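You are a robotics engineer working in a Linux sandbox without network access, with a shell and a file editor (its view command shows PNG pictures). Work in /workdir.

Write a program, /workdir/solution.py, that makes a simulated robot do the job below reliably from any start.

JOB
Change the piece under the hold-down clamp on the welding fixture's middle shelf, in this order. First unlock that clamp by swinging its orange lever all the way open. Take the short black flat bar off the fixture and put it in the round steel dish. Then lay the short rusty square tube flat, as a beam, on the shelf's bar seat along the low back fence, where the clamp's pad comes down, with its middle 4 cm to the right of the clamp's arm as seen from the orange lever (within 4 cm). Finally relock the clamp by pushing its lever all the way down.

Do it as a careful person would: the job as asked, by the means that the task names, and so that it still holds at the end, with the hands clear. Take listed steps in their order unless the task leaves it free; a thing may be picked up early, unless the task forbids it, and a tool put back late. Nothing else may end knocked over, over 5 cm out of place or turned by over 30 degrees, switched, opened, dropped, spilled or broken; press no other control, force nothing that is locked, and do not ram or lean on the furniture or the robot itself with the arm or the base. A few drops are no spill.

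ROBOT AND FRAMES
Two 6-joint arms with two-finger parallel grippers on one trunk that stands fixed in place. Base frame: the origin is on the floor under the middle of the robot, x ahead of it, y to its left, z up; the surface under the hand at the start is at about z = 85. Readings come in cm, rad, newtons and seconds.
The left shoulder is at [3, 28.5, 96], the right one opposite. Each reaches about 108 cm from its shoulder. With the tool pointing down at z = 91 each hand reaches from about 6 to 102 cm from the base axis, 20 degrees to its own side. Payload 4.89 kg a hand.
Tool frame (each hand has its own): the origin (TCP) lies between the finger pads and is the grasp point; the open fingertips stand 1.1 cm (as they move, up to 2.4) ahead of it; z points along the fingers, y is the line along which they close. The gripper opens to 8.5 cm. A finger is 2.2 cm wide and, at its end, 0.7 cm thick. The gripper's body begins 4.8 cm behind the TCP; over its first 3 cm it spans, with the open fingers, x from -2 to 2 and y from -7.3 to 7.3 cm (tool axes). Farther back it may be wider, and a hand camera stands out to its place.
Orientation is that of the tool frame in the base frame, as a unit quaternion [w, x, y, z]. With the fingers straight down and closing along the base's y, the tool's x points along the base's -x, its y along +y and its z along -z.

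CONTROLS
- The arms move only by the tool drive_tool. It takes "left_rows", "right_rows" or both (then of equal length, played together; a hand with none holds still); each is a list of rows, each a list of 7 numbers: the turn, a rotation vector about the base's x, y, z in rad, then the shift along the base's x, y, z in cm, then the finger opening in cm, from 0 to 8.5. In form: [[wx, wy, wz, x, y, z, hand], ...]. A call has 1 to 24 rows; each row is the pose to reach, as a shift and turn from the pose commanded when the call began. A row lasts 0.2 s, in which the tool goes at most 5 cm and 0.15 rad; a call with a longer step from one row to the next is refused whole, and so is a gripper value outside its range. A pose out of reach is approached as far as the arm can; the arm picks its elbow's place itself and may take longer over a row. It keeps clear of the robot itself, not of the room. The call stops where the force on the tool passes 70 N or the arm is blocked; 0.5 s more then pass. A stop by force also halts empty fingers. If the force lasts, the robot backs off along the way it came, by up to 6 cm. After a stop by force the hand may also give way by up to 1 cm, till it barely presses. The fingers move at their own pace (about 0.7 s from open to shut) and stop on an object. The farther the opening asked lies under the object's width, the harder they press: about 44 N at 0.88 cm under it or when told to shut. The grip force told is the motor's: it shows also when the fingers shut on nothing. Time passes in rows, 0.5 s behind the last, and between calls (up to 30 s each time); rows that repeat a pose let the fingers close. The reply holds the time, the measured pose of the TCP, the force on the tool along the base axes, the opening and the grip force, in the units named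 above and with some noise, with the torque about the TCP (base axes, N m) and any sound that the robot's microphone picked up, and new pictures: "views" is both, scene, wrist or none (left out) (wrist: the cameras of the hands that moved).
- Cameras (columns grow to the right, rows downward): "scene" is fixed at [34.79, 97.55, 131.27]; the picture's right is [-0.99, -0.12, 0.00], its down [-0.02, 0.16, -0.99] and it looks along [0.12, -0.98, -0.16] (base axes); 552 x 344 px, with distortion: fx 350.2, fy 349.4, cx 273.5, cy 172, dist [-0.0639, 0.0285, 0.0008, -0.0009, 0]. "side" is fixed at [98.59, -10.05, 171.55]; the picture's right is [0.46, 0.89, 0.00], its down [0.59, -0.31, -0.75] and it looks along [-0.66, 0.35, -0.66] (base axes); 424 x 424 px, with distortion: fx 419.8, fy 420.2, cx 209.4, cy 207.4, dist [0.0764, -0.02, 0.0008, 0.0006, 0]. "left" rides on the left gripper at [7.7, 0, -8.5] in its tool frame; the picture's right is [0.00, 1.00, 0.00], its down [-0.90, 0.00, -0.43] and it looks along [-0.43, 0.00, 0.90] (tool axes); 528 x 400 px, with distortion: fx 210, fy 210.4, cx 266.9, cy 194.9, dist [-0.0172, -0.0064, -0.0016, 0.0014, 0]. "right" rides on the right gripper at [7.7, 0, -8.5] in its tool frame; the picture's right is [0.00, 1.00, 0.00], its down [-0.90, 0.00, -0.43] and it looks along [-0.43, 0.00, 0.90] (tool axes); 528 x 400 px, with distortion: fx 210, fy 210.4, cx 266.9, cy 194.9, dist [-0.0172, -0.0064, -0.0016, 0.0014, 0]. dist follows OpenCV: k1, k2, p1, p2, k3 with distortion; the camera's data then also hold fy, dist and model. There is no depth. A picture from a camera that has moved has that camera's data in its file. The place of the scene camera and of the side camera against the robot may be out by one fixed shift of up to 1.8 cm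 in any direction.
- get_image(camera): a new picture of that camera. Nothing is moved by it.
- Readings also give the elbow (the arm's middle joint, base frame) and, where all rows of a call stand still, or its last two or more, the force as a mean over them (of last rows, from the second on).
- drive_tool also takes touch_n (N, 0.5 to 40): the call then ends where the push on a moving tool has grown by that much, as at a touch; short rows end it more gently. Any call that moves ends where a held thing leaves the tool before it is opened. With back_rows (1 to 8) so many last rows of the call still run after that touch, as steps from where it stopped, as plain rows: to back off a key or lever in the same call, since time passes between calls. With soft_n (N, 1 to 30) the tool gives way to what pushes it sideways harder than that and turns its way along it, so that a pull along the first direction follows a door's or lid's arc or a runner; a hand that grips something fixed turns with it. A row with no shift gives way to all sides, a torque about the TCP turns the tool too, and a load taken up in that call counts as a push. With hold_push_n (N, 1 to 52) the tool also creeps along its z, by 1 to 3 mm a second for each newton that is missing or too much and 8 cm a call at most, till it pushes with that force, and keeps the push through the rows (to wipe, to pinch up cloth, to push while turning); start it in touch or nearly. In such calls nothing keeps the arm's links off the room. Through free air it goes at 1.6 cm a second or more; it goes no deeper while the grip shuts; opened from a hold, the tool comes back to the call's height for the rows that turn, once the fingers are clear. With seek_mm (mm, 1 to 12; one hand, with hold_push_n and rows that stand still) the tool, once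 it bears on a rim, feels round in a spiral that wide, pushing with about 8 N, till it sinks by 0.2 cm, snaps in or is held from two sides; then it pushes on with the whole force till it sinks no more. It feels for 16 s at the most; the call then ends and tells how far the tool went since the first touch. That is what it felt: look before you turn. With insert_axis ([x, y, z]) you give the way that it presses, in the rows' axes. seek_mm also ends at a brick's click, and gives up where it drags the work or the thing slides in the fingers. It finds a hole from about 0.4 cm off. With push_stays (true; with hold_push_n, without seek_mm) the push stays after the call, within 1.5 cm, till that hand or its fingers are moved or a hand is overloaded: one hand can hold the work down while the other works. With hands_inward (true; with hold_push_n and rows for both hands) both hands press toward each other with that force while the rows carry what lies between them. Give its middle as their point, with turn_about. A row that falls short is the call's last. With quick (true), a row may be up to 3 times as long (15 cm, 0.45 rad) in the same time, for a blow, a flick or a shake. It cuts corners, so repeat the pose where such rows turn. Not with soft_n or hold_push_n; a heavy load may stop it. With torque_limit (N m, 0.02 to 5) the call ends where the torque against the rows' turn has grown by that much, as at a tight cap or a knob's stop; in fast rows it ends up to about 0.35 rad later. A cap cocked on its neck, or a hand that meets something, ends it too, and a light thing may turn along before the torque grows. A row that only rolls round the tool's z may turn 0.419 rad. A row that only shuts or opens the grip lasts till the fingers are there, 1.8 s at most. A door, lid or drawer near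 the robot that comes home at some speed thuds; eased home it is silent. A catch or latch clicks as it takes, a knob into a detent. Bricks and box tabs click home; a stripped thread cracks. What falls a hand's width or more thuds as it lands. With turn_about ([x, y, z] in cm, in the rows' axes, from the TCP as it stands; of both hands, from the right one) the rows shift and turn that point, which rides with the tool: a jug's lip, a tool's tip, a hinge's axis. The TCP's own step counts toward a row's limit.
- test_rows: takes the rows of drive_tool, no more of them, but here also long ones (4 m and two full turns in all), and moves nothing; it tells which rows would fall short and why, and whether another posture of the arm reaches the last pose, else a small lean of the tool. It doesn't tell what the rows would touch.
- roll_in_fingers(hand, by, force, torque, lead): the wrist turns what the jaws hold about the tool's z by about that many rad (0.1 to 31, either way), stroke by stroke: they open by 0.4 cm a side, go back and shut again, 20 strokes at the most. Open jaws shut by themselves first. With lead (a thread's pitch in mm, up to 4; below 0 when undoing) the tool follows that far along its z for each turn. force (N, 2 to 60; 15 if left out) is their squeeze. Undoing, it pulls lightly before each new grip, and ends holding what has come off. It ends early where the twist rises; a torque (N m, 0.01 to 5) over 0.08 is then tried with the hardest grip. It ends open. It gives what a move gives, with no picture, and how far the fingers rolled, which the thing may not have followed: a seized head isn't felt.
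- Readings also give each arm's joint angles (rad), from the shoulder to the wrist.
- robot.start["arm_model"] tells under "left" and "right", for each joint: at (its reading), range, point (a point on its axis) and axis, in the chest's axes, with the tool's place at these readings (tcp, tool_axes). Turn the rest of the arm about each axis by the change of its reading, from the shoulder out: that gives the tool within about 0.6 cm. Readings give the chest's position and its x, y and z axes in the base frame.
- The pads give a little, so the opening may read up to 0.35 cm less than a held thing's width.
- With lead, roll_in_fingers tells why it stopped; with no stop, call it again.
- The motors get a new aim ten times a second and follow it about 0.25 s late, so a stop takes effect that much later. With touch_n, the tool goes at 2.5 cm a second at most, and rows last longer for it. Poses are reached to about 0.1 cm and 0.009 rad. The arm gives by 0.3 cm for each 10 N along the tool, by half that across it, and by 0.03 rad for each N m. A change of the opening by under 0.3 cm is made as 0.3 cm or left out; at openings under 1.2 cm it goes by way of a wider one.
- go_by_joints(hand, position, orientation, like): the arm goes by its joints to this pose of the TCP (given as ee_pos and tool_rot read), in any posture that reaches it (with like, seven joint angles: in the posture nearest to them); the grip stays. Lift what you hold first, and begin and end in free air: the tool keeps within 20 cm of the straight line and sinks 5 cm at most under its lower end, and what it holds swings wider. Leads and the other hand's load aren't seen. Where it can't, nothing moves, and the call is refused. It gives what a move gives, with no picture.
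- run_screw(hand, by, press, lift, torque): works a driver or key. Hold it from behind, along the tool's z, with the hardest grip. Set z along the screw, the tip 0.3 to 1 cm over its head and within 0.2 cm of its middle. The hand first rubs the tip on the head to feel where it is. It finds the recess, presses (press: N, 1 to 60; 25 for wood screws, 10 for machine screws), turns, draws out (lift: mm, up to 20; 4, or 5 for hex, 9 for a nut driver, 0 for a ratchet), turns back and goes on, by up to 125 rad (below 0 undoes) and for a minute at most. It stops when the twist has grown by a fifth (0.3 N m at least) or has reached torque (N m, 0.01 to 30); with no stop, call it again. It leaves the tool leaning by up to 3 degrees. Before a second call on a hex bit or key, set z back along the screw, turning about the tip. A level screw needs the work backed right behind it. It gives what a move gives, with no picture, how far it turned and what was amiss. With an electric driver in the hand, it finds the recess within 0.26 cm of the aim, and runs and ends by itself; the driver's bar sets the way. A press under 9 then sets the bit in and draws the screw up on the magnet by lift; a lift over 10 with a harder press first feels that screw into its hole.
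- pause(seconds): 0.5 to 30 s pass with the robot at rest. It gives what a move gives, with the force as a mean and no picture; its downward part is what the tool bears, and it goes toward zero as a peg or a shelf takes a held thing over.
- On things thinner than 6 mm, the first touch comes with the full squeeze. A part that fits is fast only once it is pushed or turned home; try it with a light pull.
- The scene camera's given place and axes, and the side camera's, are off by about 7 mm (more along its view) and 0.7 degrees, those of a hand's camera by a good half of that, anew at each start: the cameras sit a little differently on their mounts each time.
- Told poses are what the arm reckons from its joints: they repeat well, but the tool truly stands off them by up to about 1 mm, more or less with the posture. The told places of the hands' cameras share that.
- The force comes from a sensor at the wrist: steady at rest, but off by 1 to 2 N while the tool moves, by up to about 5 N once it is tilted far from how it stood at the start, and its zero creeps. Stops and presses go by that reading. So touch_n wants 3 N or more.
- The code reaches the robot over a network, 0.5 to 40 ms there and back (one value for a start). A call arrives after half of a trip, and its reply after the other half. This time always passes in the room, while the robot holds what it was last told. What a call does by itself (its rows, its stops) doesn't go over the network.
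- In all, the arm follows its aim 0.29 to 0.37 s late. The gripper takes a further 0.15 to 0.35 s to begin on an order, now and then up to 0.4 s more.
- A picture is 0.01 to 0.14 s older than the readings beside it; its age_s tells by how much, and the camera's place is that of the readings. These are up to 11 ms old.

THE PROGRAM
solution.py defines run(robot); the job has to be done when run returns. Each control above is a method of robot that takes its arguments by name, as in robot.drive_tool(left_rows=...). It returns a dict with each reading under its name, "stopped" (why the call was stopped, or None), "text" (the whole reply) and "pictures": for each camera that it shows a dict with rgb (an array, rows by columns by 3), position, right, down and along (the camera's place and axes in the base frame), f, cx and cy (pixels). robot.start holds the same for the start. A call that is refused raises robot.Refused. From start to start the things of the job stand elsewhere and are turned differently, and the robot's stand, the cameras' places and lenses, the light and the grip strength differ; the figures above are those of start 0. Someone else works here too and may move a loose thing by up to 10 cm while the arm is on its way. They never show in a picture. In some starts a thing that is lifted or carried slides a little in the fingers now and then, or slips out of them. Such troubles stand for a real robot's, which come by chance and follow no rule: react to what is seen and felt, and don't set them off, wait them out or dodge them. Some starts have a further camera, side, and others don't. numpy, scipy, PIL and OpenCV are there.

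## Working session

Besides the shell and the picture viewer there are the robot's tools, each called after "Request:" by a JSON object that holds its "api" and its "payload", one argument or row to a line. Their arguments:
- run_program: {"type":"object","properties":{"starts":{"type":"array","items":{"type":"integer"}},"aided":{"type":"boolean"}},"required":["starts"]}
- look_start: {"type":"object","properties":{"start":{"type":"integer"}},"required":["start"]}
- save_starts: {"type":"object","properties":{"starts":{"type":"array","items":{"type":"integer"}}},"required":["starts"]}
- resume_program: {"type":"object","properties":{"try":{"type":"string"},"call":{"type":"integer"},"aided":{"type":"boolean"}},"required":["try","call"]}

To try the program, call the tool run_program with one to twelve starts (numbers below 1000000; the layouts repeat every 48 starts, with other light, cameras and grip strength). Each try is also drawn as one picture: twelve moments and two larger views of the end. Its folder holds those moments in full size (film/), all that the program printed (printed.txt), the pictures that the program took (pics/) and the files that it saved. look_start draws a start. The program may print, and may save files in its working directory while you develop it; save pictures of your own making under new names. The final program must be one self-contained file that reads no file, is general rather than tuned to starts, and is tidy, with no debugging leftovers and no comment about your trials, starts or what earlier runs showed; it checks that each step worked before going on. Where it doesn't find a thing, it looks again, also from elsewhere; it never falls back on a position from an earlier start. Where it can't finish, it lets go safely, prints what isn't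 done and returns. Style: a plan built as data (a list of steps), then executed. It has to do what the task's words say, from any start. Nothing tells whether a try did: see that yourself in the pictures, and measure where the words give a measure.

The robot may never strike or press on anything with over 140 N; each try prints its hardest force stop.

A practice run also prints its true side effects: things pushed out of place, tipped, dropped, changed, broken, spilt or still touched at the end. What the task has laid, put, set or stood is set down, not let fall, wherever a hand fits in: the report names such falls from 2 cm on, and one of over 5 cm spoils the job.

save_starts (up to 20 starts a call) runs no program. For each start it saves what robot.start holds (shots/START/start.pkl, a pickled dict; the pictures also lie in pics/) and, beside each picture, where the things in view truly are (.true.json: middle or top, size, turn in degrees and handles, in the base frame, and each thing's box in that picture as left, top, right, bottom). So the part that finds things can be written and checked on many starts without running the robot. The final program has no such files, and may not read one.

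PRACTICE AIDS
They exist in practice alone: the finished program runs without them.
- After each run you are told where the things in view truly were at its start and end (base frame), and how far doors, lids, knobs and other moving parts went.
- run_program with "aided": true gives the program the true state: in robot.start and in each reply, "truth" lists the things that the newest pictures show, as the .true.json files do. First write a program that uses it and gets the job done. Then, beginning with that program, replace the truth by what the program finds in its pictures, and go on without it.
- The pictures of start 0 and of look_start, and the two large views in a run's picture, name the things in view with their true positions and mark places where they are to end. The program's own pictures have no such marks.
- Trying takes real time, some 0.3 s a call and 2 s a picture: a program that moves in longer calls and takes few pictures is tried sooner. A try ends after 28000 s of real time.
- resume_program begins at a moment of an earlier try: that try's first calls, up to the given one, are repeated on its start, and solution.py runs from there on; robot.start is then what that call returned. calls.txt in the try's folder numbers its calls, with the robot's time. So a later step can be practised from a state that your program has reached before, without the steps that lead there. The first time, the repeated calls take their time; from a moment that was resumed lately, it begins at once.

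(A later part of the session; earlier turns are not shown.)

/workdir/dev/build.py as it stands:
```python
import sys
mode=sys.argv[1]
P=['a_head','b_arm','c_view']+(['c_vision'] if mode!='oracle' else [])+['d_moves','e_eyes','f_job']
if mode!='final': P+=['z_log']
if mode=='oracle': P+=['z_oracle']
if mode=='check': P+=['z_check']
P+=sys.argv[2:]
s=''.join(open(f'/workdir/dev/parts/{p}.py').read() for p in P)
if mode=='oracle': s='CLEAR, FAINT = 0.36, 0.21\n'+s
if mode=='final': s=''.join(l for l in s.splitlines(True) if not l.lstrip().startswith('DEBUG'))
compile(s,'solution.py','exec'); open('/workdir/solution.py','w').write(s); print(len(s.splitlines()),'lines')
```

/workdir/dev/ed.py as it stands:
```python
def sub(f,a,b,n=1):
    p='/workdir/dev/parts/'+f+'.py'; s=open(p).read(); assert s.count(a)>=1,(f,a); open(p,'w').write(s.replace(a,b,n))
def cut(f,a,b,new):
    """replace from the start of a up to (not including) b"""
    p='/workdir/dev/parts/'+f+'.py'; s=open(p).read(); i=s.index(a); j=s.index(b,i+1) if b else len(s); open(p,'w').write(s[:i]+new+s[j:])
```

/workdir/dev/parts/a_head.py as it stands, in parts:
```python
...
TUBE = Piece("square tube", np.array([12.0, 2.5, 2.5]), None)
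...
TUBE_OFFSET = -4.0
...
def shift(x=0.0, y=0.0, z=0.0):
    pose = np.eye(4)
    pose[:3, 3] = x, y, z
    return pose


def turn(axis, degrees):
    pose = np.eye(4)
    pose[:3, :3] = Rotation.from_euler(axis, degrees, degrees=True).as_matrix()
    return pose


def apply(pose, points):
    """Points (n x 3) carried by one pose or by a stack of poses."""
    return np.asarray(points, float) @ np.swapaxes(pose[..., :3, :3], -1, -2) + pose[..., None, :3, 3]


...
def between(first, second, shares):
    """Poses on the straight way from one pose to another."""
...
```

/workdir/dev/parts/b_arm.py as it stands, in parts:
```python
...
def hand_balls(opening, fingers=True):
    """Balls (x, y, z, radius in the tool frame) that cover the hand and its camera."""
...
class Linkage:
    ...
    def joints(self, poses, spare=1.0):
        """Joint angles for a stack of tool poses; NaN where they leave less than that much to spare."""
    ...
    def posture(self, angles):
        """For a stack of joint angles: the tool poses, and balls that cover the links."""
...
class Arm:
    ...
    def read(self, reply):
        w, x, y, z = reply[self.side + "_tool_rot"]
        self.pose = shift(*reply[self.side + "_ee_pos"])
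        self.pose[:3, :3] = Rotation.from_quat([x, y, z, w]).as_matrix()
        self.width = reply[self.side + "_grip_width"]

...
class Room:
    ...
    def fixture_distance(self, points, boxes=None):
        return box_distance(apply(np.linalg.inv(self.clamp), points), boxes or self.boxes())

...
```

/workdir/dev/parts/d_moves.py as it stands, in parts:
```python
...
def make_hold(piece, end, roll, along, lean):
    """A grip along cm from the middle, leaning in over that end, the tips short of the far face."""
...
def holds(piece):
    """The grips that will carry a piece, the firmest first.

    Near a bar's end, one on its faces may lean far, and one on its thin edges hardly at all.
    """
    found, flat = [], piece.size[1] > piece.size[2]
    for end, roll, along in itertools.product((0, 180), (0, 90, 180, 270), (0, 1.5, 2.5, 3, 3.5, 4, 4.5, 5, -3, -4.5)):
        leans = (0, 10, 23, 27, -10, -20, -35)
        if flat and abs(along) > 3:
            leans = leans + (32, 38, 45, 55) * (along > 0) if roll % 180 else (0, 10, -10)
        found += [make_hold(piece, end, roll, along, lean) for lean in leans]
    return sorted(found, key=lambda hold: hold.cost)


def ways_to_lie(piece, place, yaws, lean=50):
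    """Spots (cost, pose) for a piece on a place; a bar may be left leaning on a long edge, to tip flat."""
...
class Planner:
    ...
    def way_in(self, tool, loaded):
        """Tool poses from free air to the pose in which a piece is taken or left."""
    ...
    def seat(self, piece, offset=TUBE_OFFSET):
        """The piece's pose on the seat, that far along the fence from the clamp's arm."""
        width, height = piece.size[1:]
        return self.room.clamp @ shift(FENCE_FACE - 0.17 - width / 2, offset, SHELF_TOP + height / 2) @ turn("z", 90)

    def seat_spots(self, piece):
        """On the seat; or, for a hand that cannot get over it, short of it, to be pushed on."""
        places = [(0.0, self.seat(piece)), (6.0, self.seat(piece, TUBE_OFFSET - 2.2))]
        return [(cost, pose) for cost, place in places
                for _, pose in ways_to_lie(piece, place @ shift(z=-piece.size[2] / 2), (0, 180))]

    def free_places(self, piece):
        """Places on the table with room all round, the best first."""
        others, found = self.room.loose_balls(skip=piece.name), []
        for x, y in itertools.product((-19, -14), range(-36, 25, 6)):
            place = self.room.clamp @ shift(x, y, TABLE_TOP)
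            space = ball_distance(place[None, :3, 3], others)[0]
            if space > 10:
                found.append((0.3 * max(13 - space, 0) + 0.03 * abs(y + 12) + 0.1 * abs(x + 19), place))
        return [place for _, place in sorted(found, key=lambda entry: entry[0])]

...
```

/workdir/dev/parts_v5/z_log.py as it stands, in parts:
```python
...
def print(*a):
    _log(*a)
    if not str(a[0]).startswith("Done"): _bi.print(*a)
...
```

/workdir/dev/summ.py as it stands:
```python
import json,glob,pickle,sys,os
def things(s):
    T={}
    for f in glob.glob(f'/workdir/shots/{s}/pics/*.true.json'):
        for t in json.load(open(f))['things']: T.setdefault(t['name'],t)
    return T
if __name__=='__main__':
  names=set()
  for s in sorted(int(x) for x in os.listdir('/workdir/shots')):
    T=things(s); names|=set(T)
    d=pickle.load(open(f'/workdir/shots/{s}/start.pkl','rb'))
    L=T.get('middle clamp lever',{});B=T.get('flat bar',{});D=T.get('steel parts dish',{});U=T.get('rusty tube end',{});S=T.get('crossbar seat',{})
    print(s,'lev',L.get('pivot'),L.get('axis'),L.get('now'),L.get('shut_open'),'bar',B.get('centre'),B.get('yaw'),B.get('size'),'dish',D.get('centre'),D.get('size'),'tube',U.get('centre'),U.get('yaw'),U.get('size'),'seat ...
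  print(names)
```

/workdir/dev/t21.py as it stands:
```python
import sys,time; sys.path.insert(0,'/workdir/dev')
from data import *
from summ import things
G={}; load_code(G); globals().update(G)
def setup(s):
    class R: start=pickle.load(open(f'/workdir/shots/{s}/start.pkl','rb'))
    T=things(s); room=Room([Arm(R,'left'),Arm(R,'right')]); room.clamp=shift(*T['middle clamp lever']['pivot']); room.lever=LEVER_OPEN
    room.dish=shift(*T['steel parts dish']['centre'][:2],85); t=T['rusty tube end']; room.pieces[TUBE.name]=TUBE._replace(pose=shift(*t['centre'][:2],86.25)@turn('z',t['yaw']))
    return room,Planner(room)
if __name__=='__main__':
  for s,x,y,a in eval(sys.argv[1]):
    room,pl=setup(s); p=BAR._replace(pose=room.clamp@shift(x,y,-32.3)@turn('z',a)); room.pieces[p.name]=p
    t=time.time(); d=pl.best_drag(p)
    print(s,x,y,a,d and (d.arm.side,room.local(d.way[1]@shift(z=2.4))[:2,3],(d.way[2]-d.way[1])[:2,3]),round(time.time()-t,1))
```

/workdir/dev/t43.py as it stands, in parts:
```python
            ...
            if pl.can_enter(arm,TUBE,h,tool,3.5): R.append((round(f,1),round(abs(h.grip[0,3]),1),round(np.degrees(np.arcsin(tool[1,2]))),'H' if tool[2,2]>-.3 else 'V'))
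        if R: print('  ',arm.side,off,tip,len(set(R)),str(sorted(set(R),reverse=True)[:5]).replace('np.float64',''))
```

```bash
cd /workdir/dev && export OMP_NUM_THREADS=1 OPENBLAS_NUM_THREADS=1 && cat > t44.py <<'E'
import sys; sys.path.insert(0,'/workdir/dev')
from t21 import *
def why(room,pl,arm,tool):
    out=[]
    W=[p for l in (0,1) for w in [pl.way_in(tool,l)] for a,b in zip(w,w[1:]) for p in between(a,b,np.linspace(0,1,5))]
    a=arm.linkage.joints(np.array(W))
    if np.isnan(a).any(): return 'reach '+''.join('x' if np.isnan(r).any() else '.' for r in a)
    poses,c,r=arm.linkage.posture(a); hb=hand_balls(3.5,False); P=np.hstack([c,apply(poses,hb[:,:3])]); R=np.concatenate([r,hb[:,3]])
    d=room.fixture_distance(P)-R; d[:,:3]=99; s=''
    for nm,sl in (('link',slice(0,len(r))),('hand',slice(len(r),None))):
        i,j=np.unravel_index(d[:,sl].argmin(),d[:,sl].shape); s+=f' {nm} {d[:,sl][i,j]:.1f} @{i} ball{j} {apply(np.linalg.inv(room.clamp),P[:,sl][i,j][None])[0].round(1)}'
    return s
for s in eval(sys.argv[1]):
    room,pl=setup(s); room.pieces.clear(); print('start',s,room.clamp[:2,3])
    for arm in room.arms:
      for kind,tips,leans in (('H',(0,8,16),(17,23,27,33,40)),('V',(32,38),(10,23,35))):
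       for tip,lean in itertools.product(tips,leans):
        spot=pl.seat(TUBE,-6.2)@shift(0,1.25,-1.25)@turn('x',-tip)@shift(0,-1.25,1.25)
        for roll in (0,90,180,270):
            tool=spot@make_hold(TUBE,0,roll,5 if kind=='H' else 4,lean).grip
            if tool[0,2]>.2 and (tool[2,2]>-.2)==(kind=='H') and tool[2,2]<.5: print(' ',arm.side,kind,tip,lean,why(room,pl,arm,tool))
E
python t44.py "[3,18]"
```

```text
start 3 [84.9 13.8]
  left H 0 17  link -0.1 @9 ball47 [-5.6 -4.7 -9.4] hand 0.4 @4 ball5 [-0.7 -9.9 -5.5]
  left H 0 23  link -0.4 @9 ball48 [-6.  -6.5 -9.1] hand 1.2 @4 ball5 [ -0.8 -10.9  -5.5]
  left H 0 27 reach ...xx..xxxxxxxx
  left H 0 33 reach xxxxxxxxxxxxxxx
  left H 0 40 reach xxxxxxxxxxxxxxx
  left H 8 17  link 2.7 @8 ball48 [ -6.6  -5.8 -12. ] hand -0.1 @4 ball5 [-0.8 -9.9 -6.9]
  left H 8 23 reach ..xxx.xxxxxxxxx
  left H 8 27 reach xxxxxxxxxxxxxxx
  left H 8 33 reach xxxxxxxxxxxxxxx
  left H 8 40 reach xxxxxxxxxxxxxxx
  left H 16 17 reach ...xx..xxxxxxxx
  left H 16 23 reach xxxxxxxxxxxxxxx
  left H 16 27 reach xxxxxxxxxxxxxxx
  left H 16 33 reach xxxxxxxxxxxxxxx
  left H 16 40 reach xxxxxxxxxxxxxxx
  left V 32 10 reach xxxxxxxxxxxxxxxxxxxx
  left V 32 23 reach xxxxxxxxxxxxxxxxxxxx
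  left V 32 35 reach xxxxxxxxxxxxxxxxxxxx
  left V 38 10 reach xxxxxxxxxx....xxxxxx
  left V 38 23 reach xxxxxxxxxxxxxxxxxxxx
  left V 38 35 reach xxxxxxxxxxxxxxxxxxxx
  right H 0 17  link -1.0 @4 ball44 [ -4.2 -32.9 -15.6] hand 0.4 @4 ball5 [-0.7 -9.9 -5.5]
  right H 0 23  link -0.2 @4 ball28 [ -9.3 -33.4 -15.6] hand 1.2 @4 ball5 [ -0.8 -10.9  -5.5]
  right H 0 27  link -0.2 @4 ball28 [ -8.9 -35.  -15.6] hand 1.9 @4 ball5 [ -0.8 -11.5  -5.5]
  right H 0 33  link -0.4 @4 ball29 [ -8.5 -35.4 -15.6] hand 2.8 @4 ball5 [ -0.7 -12.6  -5.5]
  right H 0 40  link 0.2 @4 ball29 [ -7.1 -37.9 -15.6] hand 2.6 @0 ball10 [ -1.3 -18.2 -10.3]
  right H 8 17  link -1.1 @12 ball45 [ -3.6 -33.2 -16. ] hand -0.1 @4 ball5 [-0.8 -9.9 -6.9]
  right H 8 23  link -0.6 @13 ball28 [ -8.2 -33.3 -18.1] hand 0.9 @4 ball5 [ -0.9 -10.9  -7. ]
  right H 8 27  link -0.6 @4 ball28 [ -7.6 -34.7 -18.5] hand 1.6 @4 ball5 [ -0.9 -11.5  -7. ]
  right H 8 33  link -0.8 @4 ball29 [ -7.3 -35.1 -18.4] hand 2.3 @0 ball10 [ -1.3 -17.6 -11. ]
  right H 8 40  link -0.1 @4 ball29 [ -5.9 -37.6 -18.1] hand 2.0 @0 ball10 [ -0.8 -18.2 -10.9]
  right H 16 17  link -0.5 @9 ball46 [ -3.2 -33.6 -16.5] hand 0.0 @4 ball5 [-0.6 -9.9 -8.3]
  right H 16 23  link -0.6 @9 ball28 [ -7.2 -33.7 -19.5] hand 1.0 @4 ball5 [ -0.8 -10.9  -8.4]
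  right H 16 27  link -0.6 @9 ball29 [ -7.3 -33.5 -19.3] hand 1.6 @4 ball5 [ -0.8 -11.5  -8.4]
  right H 16 33  link -0.5 @9 ball29 [ -6.5 -35.9 -19. ] hand 1.6 @3 ball1 [ -3.7 -19.3  -8.8]
  right H 16 40  link -0.1 @9 ball31 [ -6.4 -32.7 -18.5] hand 1.5 @0 ball10 [ -0.2 -18.2 -11.5]
  right V 32 10 reach xxxxxxxxxx....xxxxxx
  right V 32 23 reach .xxxxxxxxx........xx
  right V 32 35  link 0.6 @4 ball38 [ -0.9 -23.9  15.2] hand 4.2 @0 ball3 [  6.4 -23.    4.6]
  right V 38 10 reach ..xxxxxxx...........
  right V 38 23  link 5.4 @4 ball38 [ -4.5 -19.4  15.9] hand 4.0 @0 ball3 [  4.  -22.1   6.2]
  right V 38 35  link 3.0 @4 ball38 [ -3.  -23.9  14. ] hand 4.6 @0 ball3 [  5.8 -23.    4.4]
start 18 [79.9 28.8]
  left H 0 17  link 1.1 @9 ball46 [ -6.8  -3.8 -10.4] hand 0.4 @4 ball5 [-0.7 -9.9 -5.6]
  left H 0 23  link 0.3 @9 ball47 [-6.8 -6.  -9.4] hand 1.2 @4 ball5 [ -0.8 -10.9  -5.6]
  left H 0 27  link -0.1 @9 ball47 [-5.8 -7.6 -9.4] hand 1.9 @4 ball5 [ -0.8 -11.5  -5.5]
  left H 0 33  link -0.2 @9 ball48 [-5.8 -9.4 -9. ] hand 2.8 @4 ball5 [ -0.7 -12.6  -5.5]
  left H 0 40  link -2.1 @9 ball29 [ -5.9 -17.2 -13.5] hand 2.6 @0 ball10 [ -1.3 -18.2 -10.3]
  left H 8 17  link 3.1 @9 ball47 [ -6.6  -3.9 -12.5] hand -0.1 @4 ball5 [-0.8 -9.9 -6.9]
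  left H 8 23  link 2.7 @9 ball48 [ -6.8  -6.  -12.1] hand 0.9 @4 ball5 [ -0.9 -10.9  -7. ]
  left H 8 27  link 2.2 @8 ball29 [ -8.9 -14.1 -16.3] hand 1.6 @4 ball5 [ -0.9 -11.5  -7. ]
  left H 8 33  link -0.7 @8 ball29 [ -7.3 -16.5 -16.1] hand 2.3 @0 ball10 [ -1.3 -17.6 -11. ]
  left H 8 40  link -4.2 @8 ball29 [ -5.  -19.1 -15.8] hand 2.0 @0 ball10 [ -0.8 -18.2 -10.9]
  left H 16 17  link 2.4 @4 ball43 [ -6.3 -15.9 -10. ] hand 0.0 @4 ball5 [-0.6 -9.9 -8.3]
  left H 16 23  link 1.4 @4 ball43 [ -5.8 -17.5  -9.8] hand 1.0 @4 ball5 [ -0.8 -10.9  -8.4]
  left H 16 27  link 0.9 @4 ball43 [ -5.3 -18.6  -9.7] hand 1.6 @4 ball5 [ -0.8 -11.5  -8.4]
  left H 16 33  link -1.8 @7 ball29 [ -6.3 -18.3 -18.2] hand 1.6 @3 ball1 [ -3.7 -19.3  -8.8]
  left H 16 40  link -4.3 @6 ball28 [ -4.1 -20.4 -17.2] hand 1.5 @0 ball10 [ -0.2 -18.2 -11.5]
  left V 32 10  link -4.6 @9 ball28 [-9.7  0.4 11.4] hand 3.7 @0 ball3 [  3.3 -20.5   8.4]
  left V 32 23  link -2.2 @9 ball28 [-8.3 -4.4 10.9] hand 3.2 @0 ball3 [  4.8 -22.1   6.6]
  left V 32 35  link 0.6 @4 ball38 [ -0.8 -24.4  14.9] hand 4.2 @0 ball3 [  6.4 -23.    4.6]
  left V 38 10  link -4.6 @7 ball28 [-11.4   0.4   9.8] hand 3.8 @9 ball10 [  1.  -11.3  -1.9]
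  left V 38 23  link -2.2 @6 ball28 [-9.9 -4.5  9.7] hand 4.0 @0 ball3 [  4.  -22.1   6.2]
  left V 38 35  link 1.3 @4 ball53 [-10.9  -3.6   7.4] hand 4.6 @0 ball3 [  5.8 -23.    4.4]
  right H 0 17  link -2.3 @4 ball28 [ -7.2 -29.7 -15.5] hand 0.4 @4 ball5 [-0.7 -9.9 -5.5]
  right H 0 23  link -2.8 @4 ball28 [ -6.7 -32.3 -15.5] hand 1.2 @4 ball5 [ -0.8 -10.9  -5.6]
  right H 0 27  link -3.0 @4 ball28 [ -6.2 -34.  -15.5] hand 1.9 @4 ball5 [ -0.8 -11.5  -5.5]
  right H 0 33  link -2.7 @4 ball29 [ -6.2 -34.6 -15.5] hand 2.8 @4 ball5 [ -0.7 -12.6  -5.6]
  right H 0 40  link -1.5 @4 ball29 [ -4.8 -37.1 -15.5] hand 2.6 @0 ball10 [ -1.3 -18.2 -10.3]
  right H 8 17  link -2.6 @9 ball28 [ -6.7 -30.  -16.7] hand -0.1 @4 ball5 [-0.8 -9.9 -6.9]
  right H 8 23  link -3.0 @9 ball28 [ -6.3 -32.7 -16.6] hand 0.9 @4 ball5 [ -0.9 -10.9  -7. ]
  right H 8 27  link -3.0 @11 ball28 [ -5.7 -34.2 -17. ] hand 1.6 @4 ball5 [ -0.9 -11.5  -7. ]
  right H 8 33  link -2.8 @12 ball29 [ -5.6 -34.6 -17.3] hand 2.3 @0 ball10 [ -1.3 -17.6 -11. ]
  right H 8 40  link -1.4 @13 ball29 [ -4.  -36.9 -17.6] hand 2.0 @0 ball10 [ -0.8 -18.2 -10.9]
  right H 16 17 reach ....x.........x
  right H 16 23  link -1.9 @9 ball28 [ -4.8 -32.1 -19.5] hand 1.0 @4 ball5 [ -0.8 -10.9  -8.4]
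  right H 16 27  link -2.0 @9 ball28 [ -4.4 -33.9 -19.3] hand 1.6 @4 ball5 [ -0.8 -11.5  -8.4]
  right H 16 33  link -2.0 @9 ball29 [ -4.5 -34.6 -19. ] hand 1.6 @3 ball1 [ -3.7 -19.3  -8.8]
  right H 16 40  link -0.7 @9 ball30 [ -4.4 -34.5 -18.5] hand 1.5 @0 ball10 [ -0.2 -18.2 -11.5]
  right V 32 10 reach xxxxxxxxxx..xxxxxxxx
  right V 32 23 reach xxxxxxxxxx...xxxxxxx
  right V 32 35 reach xxxxxxxxxx....xxxxxx
  right V 38 10 reach xxxxxxxxxx...xxxxxxx
  right V 38 23 reach xxxxxxxxxx....xxxxxx
  right V 38 35 reach .xxxxxxxx...........
```

```bash
cd /workdir/dev && export OMP_NUM_THREADS=1 OPENBLAS_NUM_THREADS=1 && python - <<'E'
s=open('t44.py').read().split("for s in eval")[0]; exec(s)
for s in (3,5,6,13):
    room,pl=setup(s); room.pieces.clear(); print('start',s,room.clamp[:2,3]); arm=room.arms[0]
    for off,tip,lean in itertools.product((-6.2,-6.8),(4,7),(17,20,23)):
        spot=pl.seat(TUBE,off)@shift(0,1.25,-1.25)@turn('x',-tip)@shift(0,-1.25,1.25)
        for roll in (0,90,180,270):
            tool=spot@make_hold(TUBE,0,roll,5,lean).grip
            if tool[0,2]>.7: print(' ',off,tip,lean,why(room,pl,arm,tool))
E
```

```text
start 3 [84.9 13.8]
  -6.2 4 17  link 1.3 @9 ball48 [ -6.3  -4.4 -10.6] hand 0.0 @4 ball5 [-0.8 -9.9 -6.2]
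  -6.2 4 20  link 1.1 @9 ball48 [ -5.7  -5.7 -10.6] hand 0.5 @4 ball5 [ -0.8 -10.4  -6.2]
  -6.2 4 23 reach ....x...xxxxxxx
  -6.2 7 17  link 2.3 @9 ball48 [ -5.7  -4.7 -11.8] hand -0.1 @4 ball5 [-0.8 -9.9 -6.8]
  -6.2 7 20 reach ....x....xxxxxx
  -6.2 7 23 reach ...xx..xxxxxxxx
  -6.8 4 17  link 1.2 @9 ball48 [ -6.2  -5.  -10.6] hand 0.6 @4 ball5 [ -0.8 -10.5  -6.2]
  -6.8 4 20  link 1.1 @9 ball48 [ -5.6  -6.3 -10.6] hand 1.1 @4 ball5 [ -0.8 -11.   -6.2]
  -6.8 4 23 reach ...xx..xxxxxxxx
  -6.8 7 17  link 2.3 @9 ball48 [ -5.6  -5.3 -11.8] hand 0.5 @4 ball5 [ -0.8 -10.5  -6.8]
  -6.8 7 20 reach ....x...xxxxxxx
  -6.8 7 23 reach ..xxx.xxxxxxxxx
start 5 [74.9 13.8]
  -6.2 4 17  link 1.1 @9 ball48 [ -5.3  -5.  -10.6] hand 0.0 @4 ball5 [-0.8 -9.9 -6.2]
  -6.2 4 20  link 1.0 @8 ball48 [ -5.9  -7.4 -10.5] hand 0.5 @4 ball5 [ -0.8 -10.4  -6.2]
  -6.2 4 23  link 0.9 @8 ball48 [ -5.2  -8.7 -10.4] hand 1.0 @4 ball5 [ -0.9 -10.9  -6.3]
  -6.2 7 17  link 2.1 @8 ball48 [ -5.8  -6.5 -11.6] hand -0.1 @4 ball5 [-0.8 -9.9 -6.8]
  -6.2 7 20  link 2.0 @7 ball48 [ -6.3  -9.  -11.4] hand 0.4 @4 ball5 [ -0.8 -10.4  -6.8]
  -6.2 7 23  link 1.4 @7 ball29 [ -8.8 -15.1 -15.8] hand 0.9 @4 ball5 [ -0.9 -10.9  -6.8]
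  -6.8 4 17  link 1.1 @8 ball48 [ -6.4  -6.7 -10.5] hand 0.6 @4 ball5 [ -0.8 -10.5  -6.2]
  -6.8 4 20  link 1.0 @8 ball48 [ -5.8  -8.1 -10.5] hand 1.1 @4 ball5 [ -0.8 -11.   -6.2]
  -6.8 4 23  link 1.0 @8 ball48 [ -5.1  -9.4 -10.4] hand 1.6 @4 ball5 [ -0.9 -11.5  -6.3]
  -6.8 7 17  link 2.1 @8 ball48 [ -5.7  -7.1 -11.6] hand 0.5 @4 ball5 [ -0.8 -10.5  -6.8]
  -6.8 7 20  link 2.1 @8 ball48 [ -5.1  -8.5 -11.6] hand 1.0 @4 ball5 [ -0.8 -11.   -6.8]
  -6.8 7 23  link 0.8 @8 ball29 [ -7.6 -14.7 -16. ] hand 1.5 @4 ball5 [ -0.9 -11.5  -6.8]
start 6 [79.9 18.8]
  -6.2 4 17  link 1.4 @9 ball48 [ -6.8  -4.1 -10.7] hand 0.0 @4 ball5 [-0.8 -9.9 -6.2]
  -6.2 4 20  link 1.2 @9 ball48 [ -6.2  -5.4 -10.6] hand 0.5 @4 ball5 [ -0.8 -10.4  -6.2]
  -6.2 4 23  link 1.1 @9 ball48 [ -5.5  -6.7 -10.6] hand 1.0 @4 ball5 [ -0.9 -10.9  -6.3]
  -6.2 7 17  link 2.3 @9 ball48 [ -6.2  -4.4 -11.8] hand -0.1 @4 ball5 [-0.8 -9.9 -6.8]
  -6.2 7 20  link 2.2 @9 ball48 [ -5.5  -5.7 -11.7] hand 0.4 @4 ball5 [ -0.8 -10.4  -6.8]
  -6.2 7 23  link 2.1 @8 ball48 [ -6.   -8.1 -11.5] hand 0.9 @4 ball5 [ -0.9 -10.9  -6.8]
  -6.8 4 17  link 1.4 @9 ball48 [ -6.7  -4.8 -10.6] hand 0.6 @4 ball5 [ -0.8 -10.5  -6.2]
  -6.8 4 20  link 1.2 @9 ball48 [ -6.1  -6.1 -10.6] hand 1.1 @4 ball5 [ -0.8 -11.   -6.2]
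  -6.8 4 23  link 1.1 @9 ball48 [ -5.4  -7.4 -10.6] hand 1.6 @4 ball5 [ -0.9 -11.5  -6.3]
  -6.8 7 17  link 2.3 @9 ball48 [ -6.   -5.  -11.8] hand 0.5 @4 ball5 [ -0.8 -10.5  -6.8]
  -6.8 7 20  link 2.2 @8 ball48 [ -6.5  -7.5 -11.6] hand 1.0 @4 ball5 [ -0.8 -11.   -6.8]
  -6.8 7 23  link 2.0 @8 ball48 [ -5.8  -8.8 -11.5] hand 1.5 @4 ball5 [ -0.9 -11.5  -6.8]
start 13 [69.9  8.8]
  -6.2 4 17  link 0.9 @7 ball48 [ -6.1  -8.4 -10.4] hand 0.0 @4 ball5 [-0.8 -9.9 -6.2]
  -6.2 4 20  link 1.0 @8 ball48 [ -4.4  -8.6 -10.5] hand 0.5 @4 ball5 [ -0.8 -10.4  -6.2]
  -6.2 4 23  link 0.9 @7 ball29 [ -8.6 -15.5 -14.8] hand 1.0 @4 ball5 [ -0.9 -10.9  -6.3]
  -6.2 7 17  link 2.0 @7 ball48 [ -5.4  -8.9 -11.5] hand -0.1 @4 ball5 [-0.8 -9.9 -6.8]
  -6.2 7 20  link 1.3 @7 ball29 [ -8.5 -14.8 -15.9] hand 0.4 @4 ball5 [ -0.8 -10.4  -6.8]
  -6.2 7 23  link -0.1 @7 ball29 [ -7.8 -16.2 -15.8] hand 0.9 @4 ball5 [ -0.9 -10.9  -6.8]
  -6.8 4 17  link 1.0 @7 ball48 [ -6.   -9.  -10.4] hand 0.6 @4 ball5 [ -0.8 -10.5  -6.2]
  -6.8 4 20  link 1.0 @8 ball48 [ -4.3  -9.3 -10.5] hand 1.1 @4 ball5 [ -0.8 -11.   -6.2]
  -6.8 4 23  link 0.4 @8 ball29 [ -7.3 -15.1 -14.9] hand 1.6 @4 ball5 [ -0.9 -11.5  -6.3]
  -6.8 7 17  link 2.1 @7 ball48 [ -5.3  -9.6 -11.5] hand 0.5 @4 ball5 [ -0.8 -10.5  -6.8]
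  -6.8 7 20  link 0.8 @7 ball29 [ -8.4 -15.5 -15.9] hand 1.0 @4 ball5 [ -0.8 -11.   -6.8]
  -6.8 7 23  link -0.6 @7 ball29 [ -7.7 -16.9 -15.8] hand 1.5 @4 ball5 [ -0.9 -11.5  -6.8]
```

```bash
cd /workdir/dev && export OMP_NUM_THREADS=1 OPENBLAS_NUM_THREADS=1 && python - <<'E'
from ed import *
cut('d_moves','''        """On the seat; or, for a hand that cannot get over it, short of it, to be pushed on."""''','''    def free_places(self''','''        """On the seat, or short of it, to be pushed on; tipping the piece up a little may give the arm more room."""
        front = shift(y=piece.size[1] / 2)
        places = [(cost + 0.12 * tip, self.seat(piece, TUBE_OFFSET - short) @ shift(z=-piece.size[2] / 2)
                   @ front @ turn("x", -tip) @ np.linalg.inv(front))
                  for cost, short in ((0.0, 0.0), (6.0, 2.6)) for tip in (0, 4, 8)]
        return [(cost, pose) for cost, place in places for _, pose in ways_to_lie(piece, place, (0, 180))]

''')
sub('d_moves',"leans = (0, 10, 23, 27, -10, -20, -35)","leans = (0, 10, 20, 23, 27, -10, -20, -35)")
E
sed -n '/def seat_spots/,/def table_spots/p' parts/d_moves.py
(time timeout 570 python mock.py none 1 > /tmp/m_none.txt) 2>&1 | grep real; grep -c "^ok" /tmp/m_none.txt; grep -v "^ok" /tmp/m_none.txt; grep "hz (" /tmp/m_none.txt | sed 's/np.float64//g' | cut -c1-190
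```

```text
    def seat_spots(self, piece):
        """On the seat, or short of it, to be pushed on; tipping the piece up a little may give the arm more room."""
        front = shift(y=piece.size[1] / 2)
        places = [(cost + 0.12 * tip, self.seat(piece, TUBE_OFFSET - short) @ shift(z=-piece.size[2] / 2)
                   @ front @ turn("x", -tip) @ np.linalg.inv(front))
                  for cost, short in ((0.0, 0.0), (6.0, 2.6)) for tip in (0, 4, 8)]
        return [(cost, pose) for cost, place in places for _, pose in ways_to_lie(piece, place, (0, 180))]

    def free_places(self, piece):
        """Places on the table with room all round, the best first."""
        others, found = self.room.loose_balls(skip=piece.name), []
        for x, y in itertools.product((-19, -14), range(-36, 25, 6)):
            place = self.room.clamp @ shift(x, y, TABLE_TOP)
            space = ball_distance(place[None, :3, 3], others)[0]
            if space > 10:
                found.append((0.3 * max(13 - space, 0) + 0.03 * abs(y + 12) + 0.1 * abs(x + 19), place))
        return [place for _, place in sorted(found, key=lambda entry: entry[0])]

    def table_spots(self, piece):
real	4m34.097s
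48
ok   3 1 px85,14 hz ((0.83), [-5.6, -6.1, -7.6], (-5.3), (6.9), 'left', 'flat bar') None [] [] clock 288.69999999999357 calls 128 cpu 13.2
ok   5 1 px75,14 hz ((1.19), [-5.6, -8.2, -7.6], (-5.6), (7.2), 'left', 'rusty tube end') None [] [] clock 288.4999999999936 calls 130 cpu 18.3
ok   6 1 px80,19 hz ((0.82), [-5.6, -7.8, -7.6], (-5.3), (6.9), 'left', 'flat bar') None [] [] clock 287.0999999999937 calls 131 cpu 14.7
ok   18 1 px80,29 hz ((0.77), [-5.6, -3.3, -7.6], (-5.6), (6.8), 'left', 'rusty tube end') None [] [] clock 257.5999999999951 calls 124 cpu 10.9
ok   28 1 px80,19 hz ((0.83), [-5.6, -7.8, -7.6], (-5.3), (6.9), 'left', 'flat bar') None [] [] clock 278.1999999999942 calls 128 cpu 13.9
ok   36 1 px55,14 hz ((1.2), [-5.6, 6.6, -6.8], (-3.7), (7.2), 'left', '') None [] [] clock 204.19999999999746 calls 108 cpu 9.9
ok   40 1 px85,14 hz ((0.83), [-5.6, -6.1, -7.6], (-5.3), (6.9), 'left', 'flat bar') None [] [] clock 291.49999999999335 calls 128 cpu 11.6
ok   46 1 px80,19 hz ((0.82), [-5.6, -7.8, -7.6], (-5.3), (6.9), 'left', 'flat bar') None [] [] clock 277.0999999999942 calls 129 cpu 13.5
```

```bash
cd /workdir && python dev/build.py check && (cd dev; export OMP_NUM_THREADS=1 OPENBLAS_NUM_THREADS=1; cp -r parts parts_v6; PARTS=parts_v6 nohup python mock.py any 7 > /tmp/m_any.txt 2>&1 &) ; sleep 1
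```

```text
1903 lines
```

Request:
{"api": "run_program", "payload": {
  "starts": [2019,2021,2029,2034,2027],
  "aided": true
}}

```text
start 2019: the program ran to its end; ended at 416 s after 154 calls; force stops 0; side effects: none; picture: runs/033_start2019/film.png
truly, at the start (base frame, cm): middle clamp lever middle [77.8, 13.8, 116.8], turned to -0.0 degrees (shut 0.0, open 58.0); flat bar middle [94.0, 10.0, 112.9], turned -90.0 degrees; steel parts dish middle [65.4, -9.2, 87.1], turned 141.0 degrees; rusty tube end middle [70.4, 14.7, 86.3], turned 80.0 degrees; crossbar seat top [95.4, 15.1, 112.3], turned -90.0 degrees
truly, at the end (base frame, cm): middle clamp lever middle [77.8, 13.8, 116.8], turned to -0.0 degrees (shut 0.0, open 58.0); flat bar middle [65.0, -9.3, 87.3], turned -97.0 degrees; steel parts dish middle [65.3, -9.3, 87.1], turned 142.0 degrees; rusty tube end middle [95.4, 9.3, 113.6], turned -88.0 degrees; crossbar seat top [95.4, 15.1, 112.3], turned -90.0 degrees
truly, parts that move: middle clamp lever turns from 0 (shut) to 58 (open) degrees: -0 at the start, -0 to 57.8 on the way, -0 at the end; middle clamp bar turns from -1 (shut) to 82 (open) degrees: -0 at the start, -0 to 79.1 on the way, 0 at the end; right clamp bar turns from -1 (shut) to 82 (open) degrees: 0 at the start, 0 to 0 on the way, -0 at the end; right push clamp lever turns from 0 (shut) to 98 (open) degrees: 0 at the start, 0 to 0 on the way, 0 at the end; left clamp bar turns from -1 (shut) to 82 (open) degrees: 0 at the start, 0 to 0 on the way, -0 at the end; left push clamp plunger slides from -1 (shut) to 14 (open) mm: 12.1 at the start, 12.1 to 12.1 on the way, 12.1 at the end; left push clamp lever turns from 0 (shut) to 98 (open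) degrees: 98 at the start, 98 to 98 on the way, 98 at the end; left clamp lever turns from 0 (shut) to 58 (open) degrees: 0 at the start, 0 to 0 on the way, 0 at the end
The square tube slipped out of the left hand.
Trying to lay the tube on the bar seat: the square tube has to be taken again.
clock 416.2 calls 154 cpu 51.9

start 2021: the program ran to its end; ended at 384 s after 137 calls; force stops 0; side effects: none; picture: runs/033_start2021/film.png
truly, at the start (base frame, cm): middle clamp lever middle [67.8, 13.8, 116.8], turned to -0.0 degrees (shut 0.0, open 58.0); flat bar middle [84.0, 10.0, 112.9], turned -90.0 degrees; steel parts dish middle [58.5, -32.0, 87.1], turned -109.0 degrees; rusty tube end middle [58.1, 19.5, 86.3], turned 162.0 degrees; crossbar seat top [85.4, 15.1, 112.3], turned -90.0 degrees; right clamp bar middle [81.3, -16.0, 138.7], turned to 0.0 degrees (shut -1.0, open 82.0)
truly, at the end (base frame, cm): middle clamp lever middle [67.8, 13.8, 116.8], turned to -0.0 degrees (shut 0.0, open 58.0); flat bar middle [58.4, -31.9, 87.3], turned -168.0 degrees; steel parts dish middle [58.5, -32.2, 87.1], turned -111.0 degrees; rusty tube end middle [85.4, 9.9, 113.6], turned -88.0 degrees; crossbar seat top [85.4, 15.1, 112.3], turned -90.0 degrees
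truly, parts that move: middle clamp lever turns from 0 (shut) to 58 (open) degrees: -0 at the start, -0 to 58 on the way, -0 at the end; right clamp bar turns from -1 (shut) to 82 (open) degrees: 0 at the start, 0 to 0 on the way, -0 at the end; middle clamp bar turns from -1 (shut) to 82 (open) degrees: -0 at the start, -0 to 79.8 on the way, 0 at the end; right push clamp lever turns from 0 (shut) to 98 (open) degrees: 0 at the start, 0 to 0 on the way, 0 at the end; right clamp lever turns from 0 (shut) to 58 (open) degrees: -0 at the start, -0 to -0 on the way, 0 at the end; left clamp bar turns from -1 (shut) to 82 (open) degrees: 0 at the start, 0 to 0 on the way, -0 at the end; left push clamp lever turns from 0 (shut) to 98 (open) degrees: 98 at the start, 98 to 98 on the way, 98 at the end; left clamp lever turns from 0 (shut) to 58 (open) degrees: 0 at the start, 0 to 0 on the way, 0 at the end
clock 383.9 calls 137 cpu 41.3

start 2029: the program ran to its end; ended at 880 s after 315 calls; force stops 0; side effects: none; picture: runs/033_start2029/film.png
truly, at the start (base frame, cm): middle clamp lever middle [62.8, 8.8, 116.8], turned to -0.0 degrees (shut 0.0, open 58.0); flat bar middle [79.0, 5.0, 112.9], turned -90.0 degrees; steel parts dish middle [49.9, -9.3, 87.1], turned -126.0 degrees; rusty tube end middle [52.6, 17.2, 86.3], turned 0.0 degrees; crossbar seat top [80.4, 10.1, 112.3], turned -90.0 degrees; right clamp bar middle [76.3, -21.0, 138.7], turned to 0.0 degrees (shut -1.0, open 82.0); right push clamp plunger middle [81.1, -20.6, 133.5], slid to 0.0 (shut -0.1, open 1.4)
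truly, at the end (base frame, cm): middle clamp lever middle [62.8, 8.8, 116.8], turned to -0.0 degrees (shut 0.0, open 58.0); flat bar middle [51.0, -9.1, 88.4], turned -75.0 degrees; steel parts dish middle [49.9, -9.4, 87.1], turned -126.0 degrees; rusty tube end middle [80.3, 4.8, 113.6], turned 89.0 degrees; crossbar seat top [80.4, 10.1, 112.3], turned -90.0 degrees; left clamp bar middle [76.3, 41.2, 138.1], turned to -0.0 degrees (shut -1.0, open 82.0); left push clamp lever middle [77.1, 43.6, 133.6], turned to 98.0 degrees (shut 0.0, open 98.0)
truly, parts that move: middle clamp lever turns from 0 (shut) to 58 (open) degrees: -0 at the start, -0 to 58 on the way, -0 at the end; right clamp bar turns from -1 (shut) to 82 (open) degrees: 0 at the start, 0 to 0 on the way, -0 at the end; right push clamp plunger slides from -1 (shut) to 14 (open) mm: 0 at the start, 0 to 0 on the way, -0 at the end; middle clamp bar turns from -1 (shut) to 82 (open) degrees: -0 at the start, -0 to 79.8 on the way, 0 at the end; right push clamp lever turns from 0 (shut) to 98 (open) degrees: 0 at the start, 0 to 0 on the way, 0 at the end; right clamp lever turns from 0 (shut) to 58 (open) degrees: -0 at the start, -0 to -0 on the way, 0 at the end; left clamp bar turns from -1 (shut) to 82 (open) degrees: 0 at the start, 0 to 0 on the way, -0 at the end; left push clamp lever turns from 0 (shut) to 98 (open) degrees: 98 at the start, 98 to 98 on the way, 98 at the end
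Could not see that both pieces are still in place; going back to unlock the middle clamp.
Could not see that both pieces are still in place; going back to unlock the middle clamp.
clock 880.1 calls 315 cpu 224.3

start 2034: the program ran to its end; ended at 367 s after 142 calls; force stops 0; side effects: none; picture: runs/033_start2034/film.png
truly, at the start (base frame, cm): middle clamp lever middle [72.8, 28.8, 116.8], turned to -0.0 degrees (shut 0.0, open 58.0); flat bar middle [89.0, 25.0, 112.9], turned -90.0 degrees; steel parts dish middle [58.7, -14.7, 87.1], turned -164.0 degrees; rusty tube end middle [60.1, 21.8, 86.3], turned 63.0 degrees; crossbar seat top [90.4, 30.1, 112.3], turned -90.0 degrees
truly, at the end (base frame, cm): middle clamp lever middle [72.8, 28.8, 116.8], turned to -0.0 degrees (shut 0.0, open 58.0); flat bar middle [58.7, -14.4, 87.4], turned 170.0 degrees; steel parts dish middle [58.7, -14.7, 87.1], turned -165.0 degrees; rusty tube end middle [90.3, 25.0, 113.6], turned 91.0 degrees; crossbar seat top [90.4, 30.1, 112.3], turned -90.0 degrees
truly, parts that move: middle clamp lever turns from 0 (shut) to 58 (open) degrees: -0 at the start, -0 to 57.8 on the way, -0 at the end; middle clamp bar turns from -1 (shut) to 82 (open) degrees: -0 at the start, -0 to 79.3 on the way, 0 at the end; right clamp bar turns from -1 (shut) to 82 (open) degrees: 0 at the start, 0 to 0 on the way, -0 at the end; right push clamp lever turns from 0 (shut) to 98 (open) degrees: 0 at the start, 0 to 0 on the way, 0 at the end; right clamp lever turns from 0 (shut) to 58 (open) degrees: -0 at the start, -0 to -0 on the way, 0 at the end; left clamp bar turns from -1 (shut) to 82 (open) degrees: 0 at the start, 0 to 0 on the way, -0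 at the end; left push clamp lever turns from 0 (shut) to 98 (open) degrees: 98 at the start, 98 to 98 on the way, 98 at the end; left clamp lever turns from 0 (shut) to 58 (open) degrees: 0 at the start, 0 to 0 on the way, 0 at the end
clock 367.0 calls 142 cpu 47.3

start 2027: the program ran to its end; ended at 271 s after 111 calls; force stops 0; side effects: none; picture: runs/033_start2027/film.png
truly, at the start (base frame, cm): middle clamp lever middle [62.8, 18.8, 116.8], turned to -0.0 degrees (shut 0.0, open 58.0); flat bar middle [79.0, 15.0, 112.9], turned -90.0 degrees; steel parts dish middle [48.8, -27.9, 87.1], turned -104.0 degrees; rusty tube end middle [53.5, 26.1, 86.3], turned -64.0 degrees; crossbar seat top [80.4, 20.1, 112.3], turned -90.0 degrees; right clamp bar middle [76.3, -11.0, 138.7], turned to 0.0 degrees (shut -1.0, open 82.0); right clamp lever middle [77.9, -24.5, 138.7], turned to -0.0 degrees (shut 0.0, open 58.0); middle clamp bar middle [76.4, 18.8, 118.2], turned to -0.0 degrees (shut -1.0, open 82.0)
truly, at the end (base frame, cm): middle clamp lever middle [62.8, 18.8, 116.8], turned to -0.0 degrees (shut 0.0, open 58.0); flat bar middle [48.9, -27.8, 87.3], turned 134.0 degrees; steel parts dish middle [48.8, -27.9, 87.1], turned -105.0 degrees; rusty tube end middle [80.3, 14.8, 113.6], turned -90.0 degrees; crossbar seat top [80.4, 20.1, 112.3], turned -90.0 degrees
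truly, parts that move: middle clamp lever turns from 0 (shut) to 58 (open) degrees: -0 at the start, -0 to 58 on the way, -0 at the end; right clamp bar turns from -1 (shut) to 82 (open) degrees: 0 at the start, 0 to 0 on the way, -0 at the end; right clamp lever turns from 0 (shut) to 58 (open) degrees: -0 at the start, -0 to -0 on the way, 0 at the end; middle clamp bar turns from -1 (shut) to 82 (open) degrees: -0 at the start, -0 to 79.8 on the way, 0 at the end; left clamp bar turns from -1 (shut) to 82 (open) degrees: 0 at the start, 0 to 0 on the way, -0 at the end; left push clamp lever turns from 0 (shut) to 98 (open) degrees: 98 at the start, 98 to 98 on the way, 98 at the end; torch trigger slides from 0 (shut) to 5 (open) mm: -0 at the start, -0 to -0 on the way, -0 at the end
clock 271.3 calls 111 cpu 34.9
```

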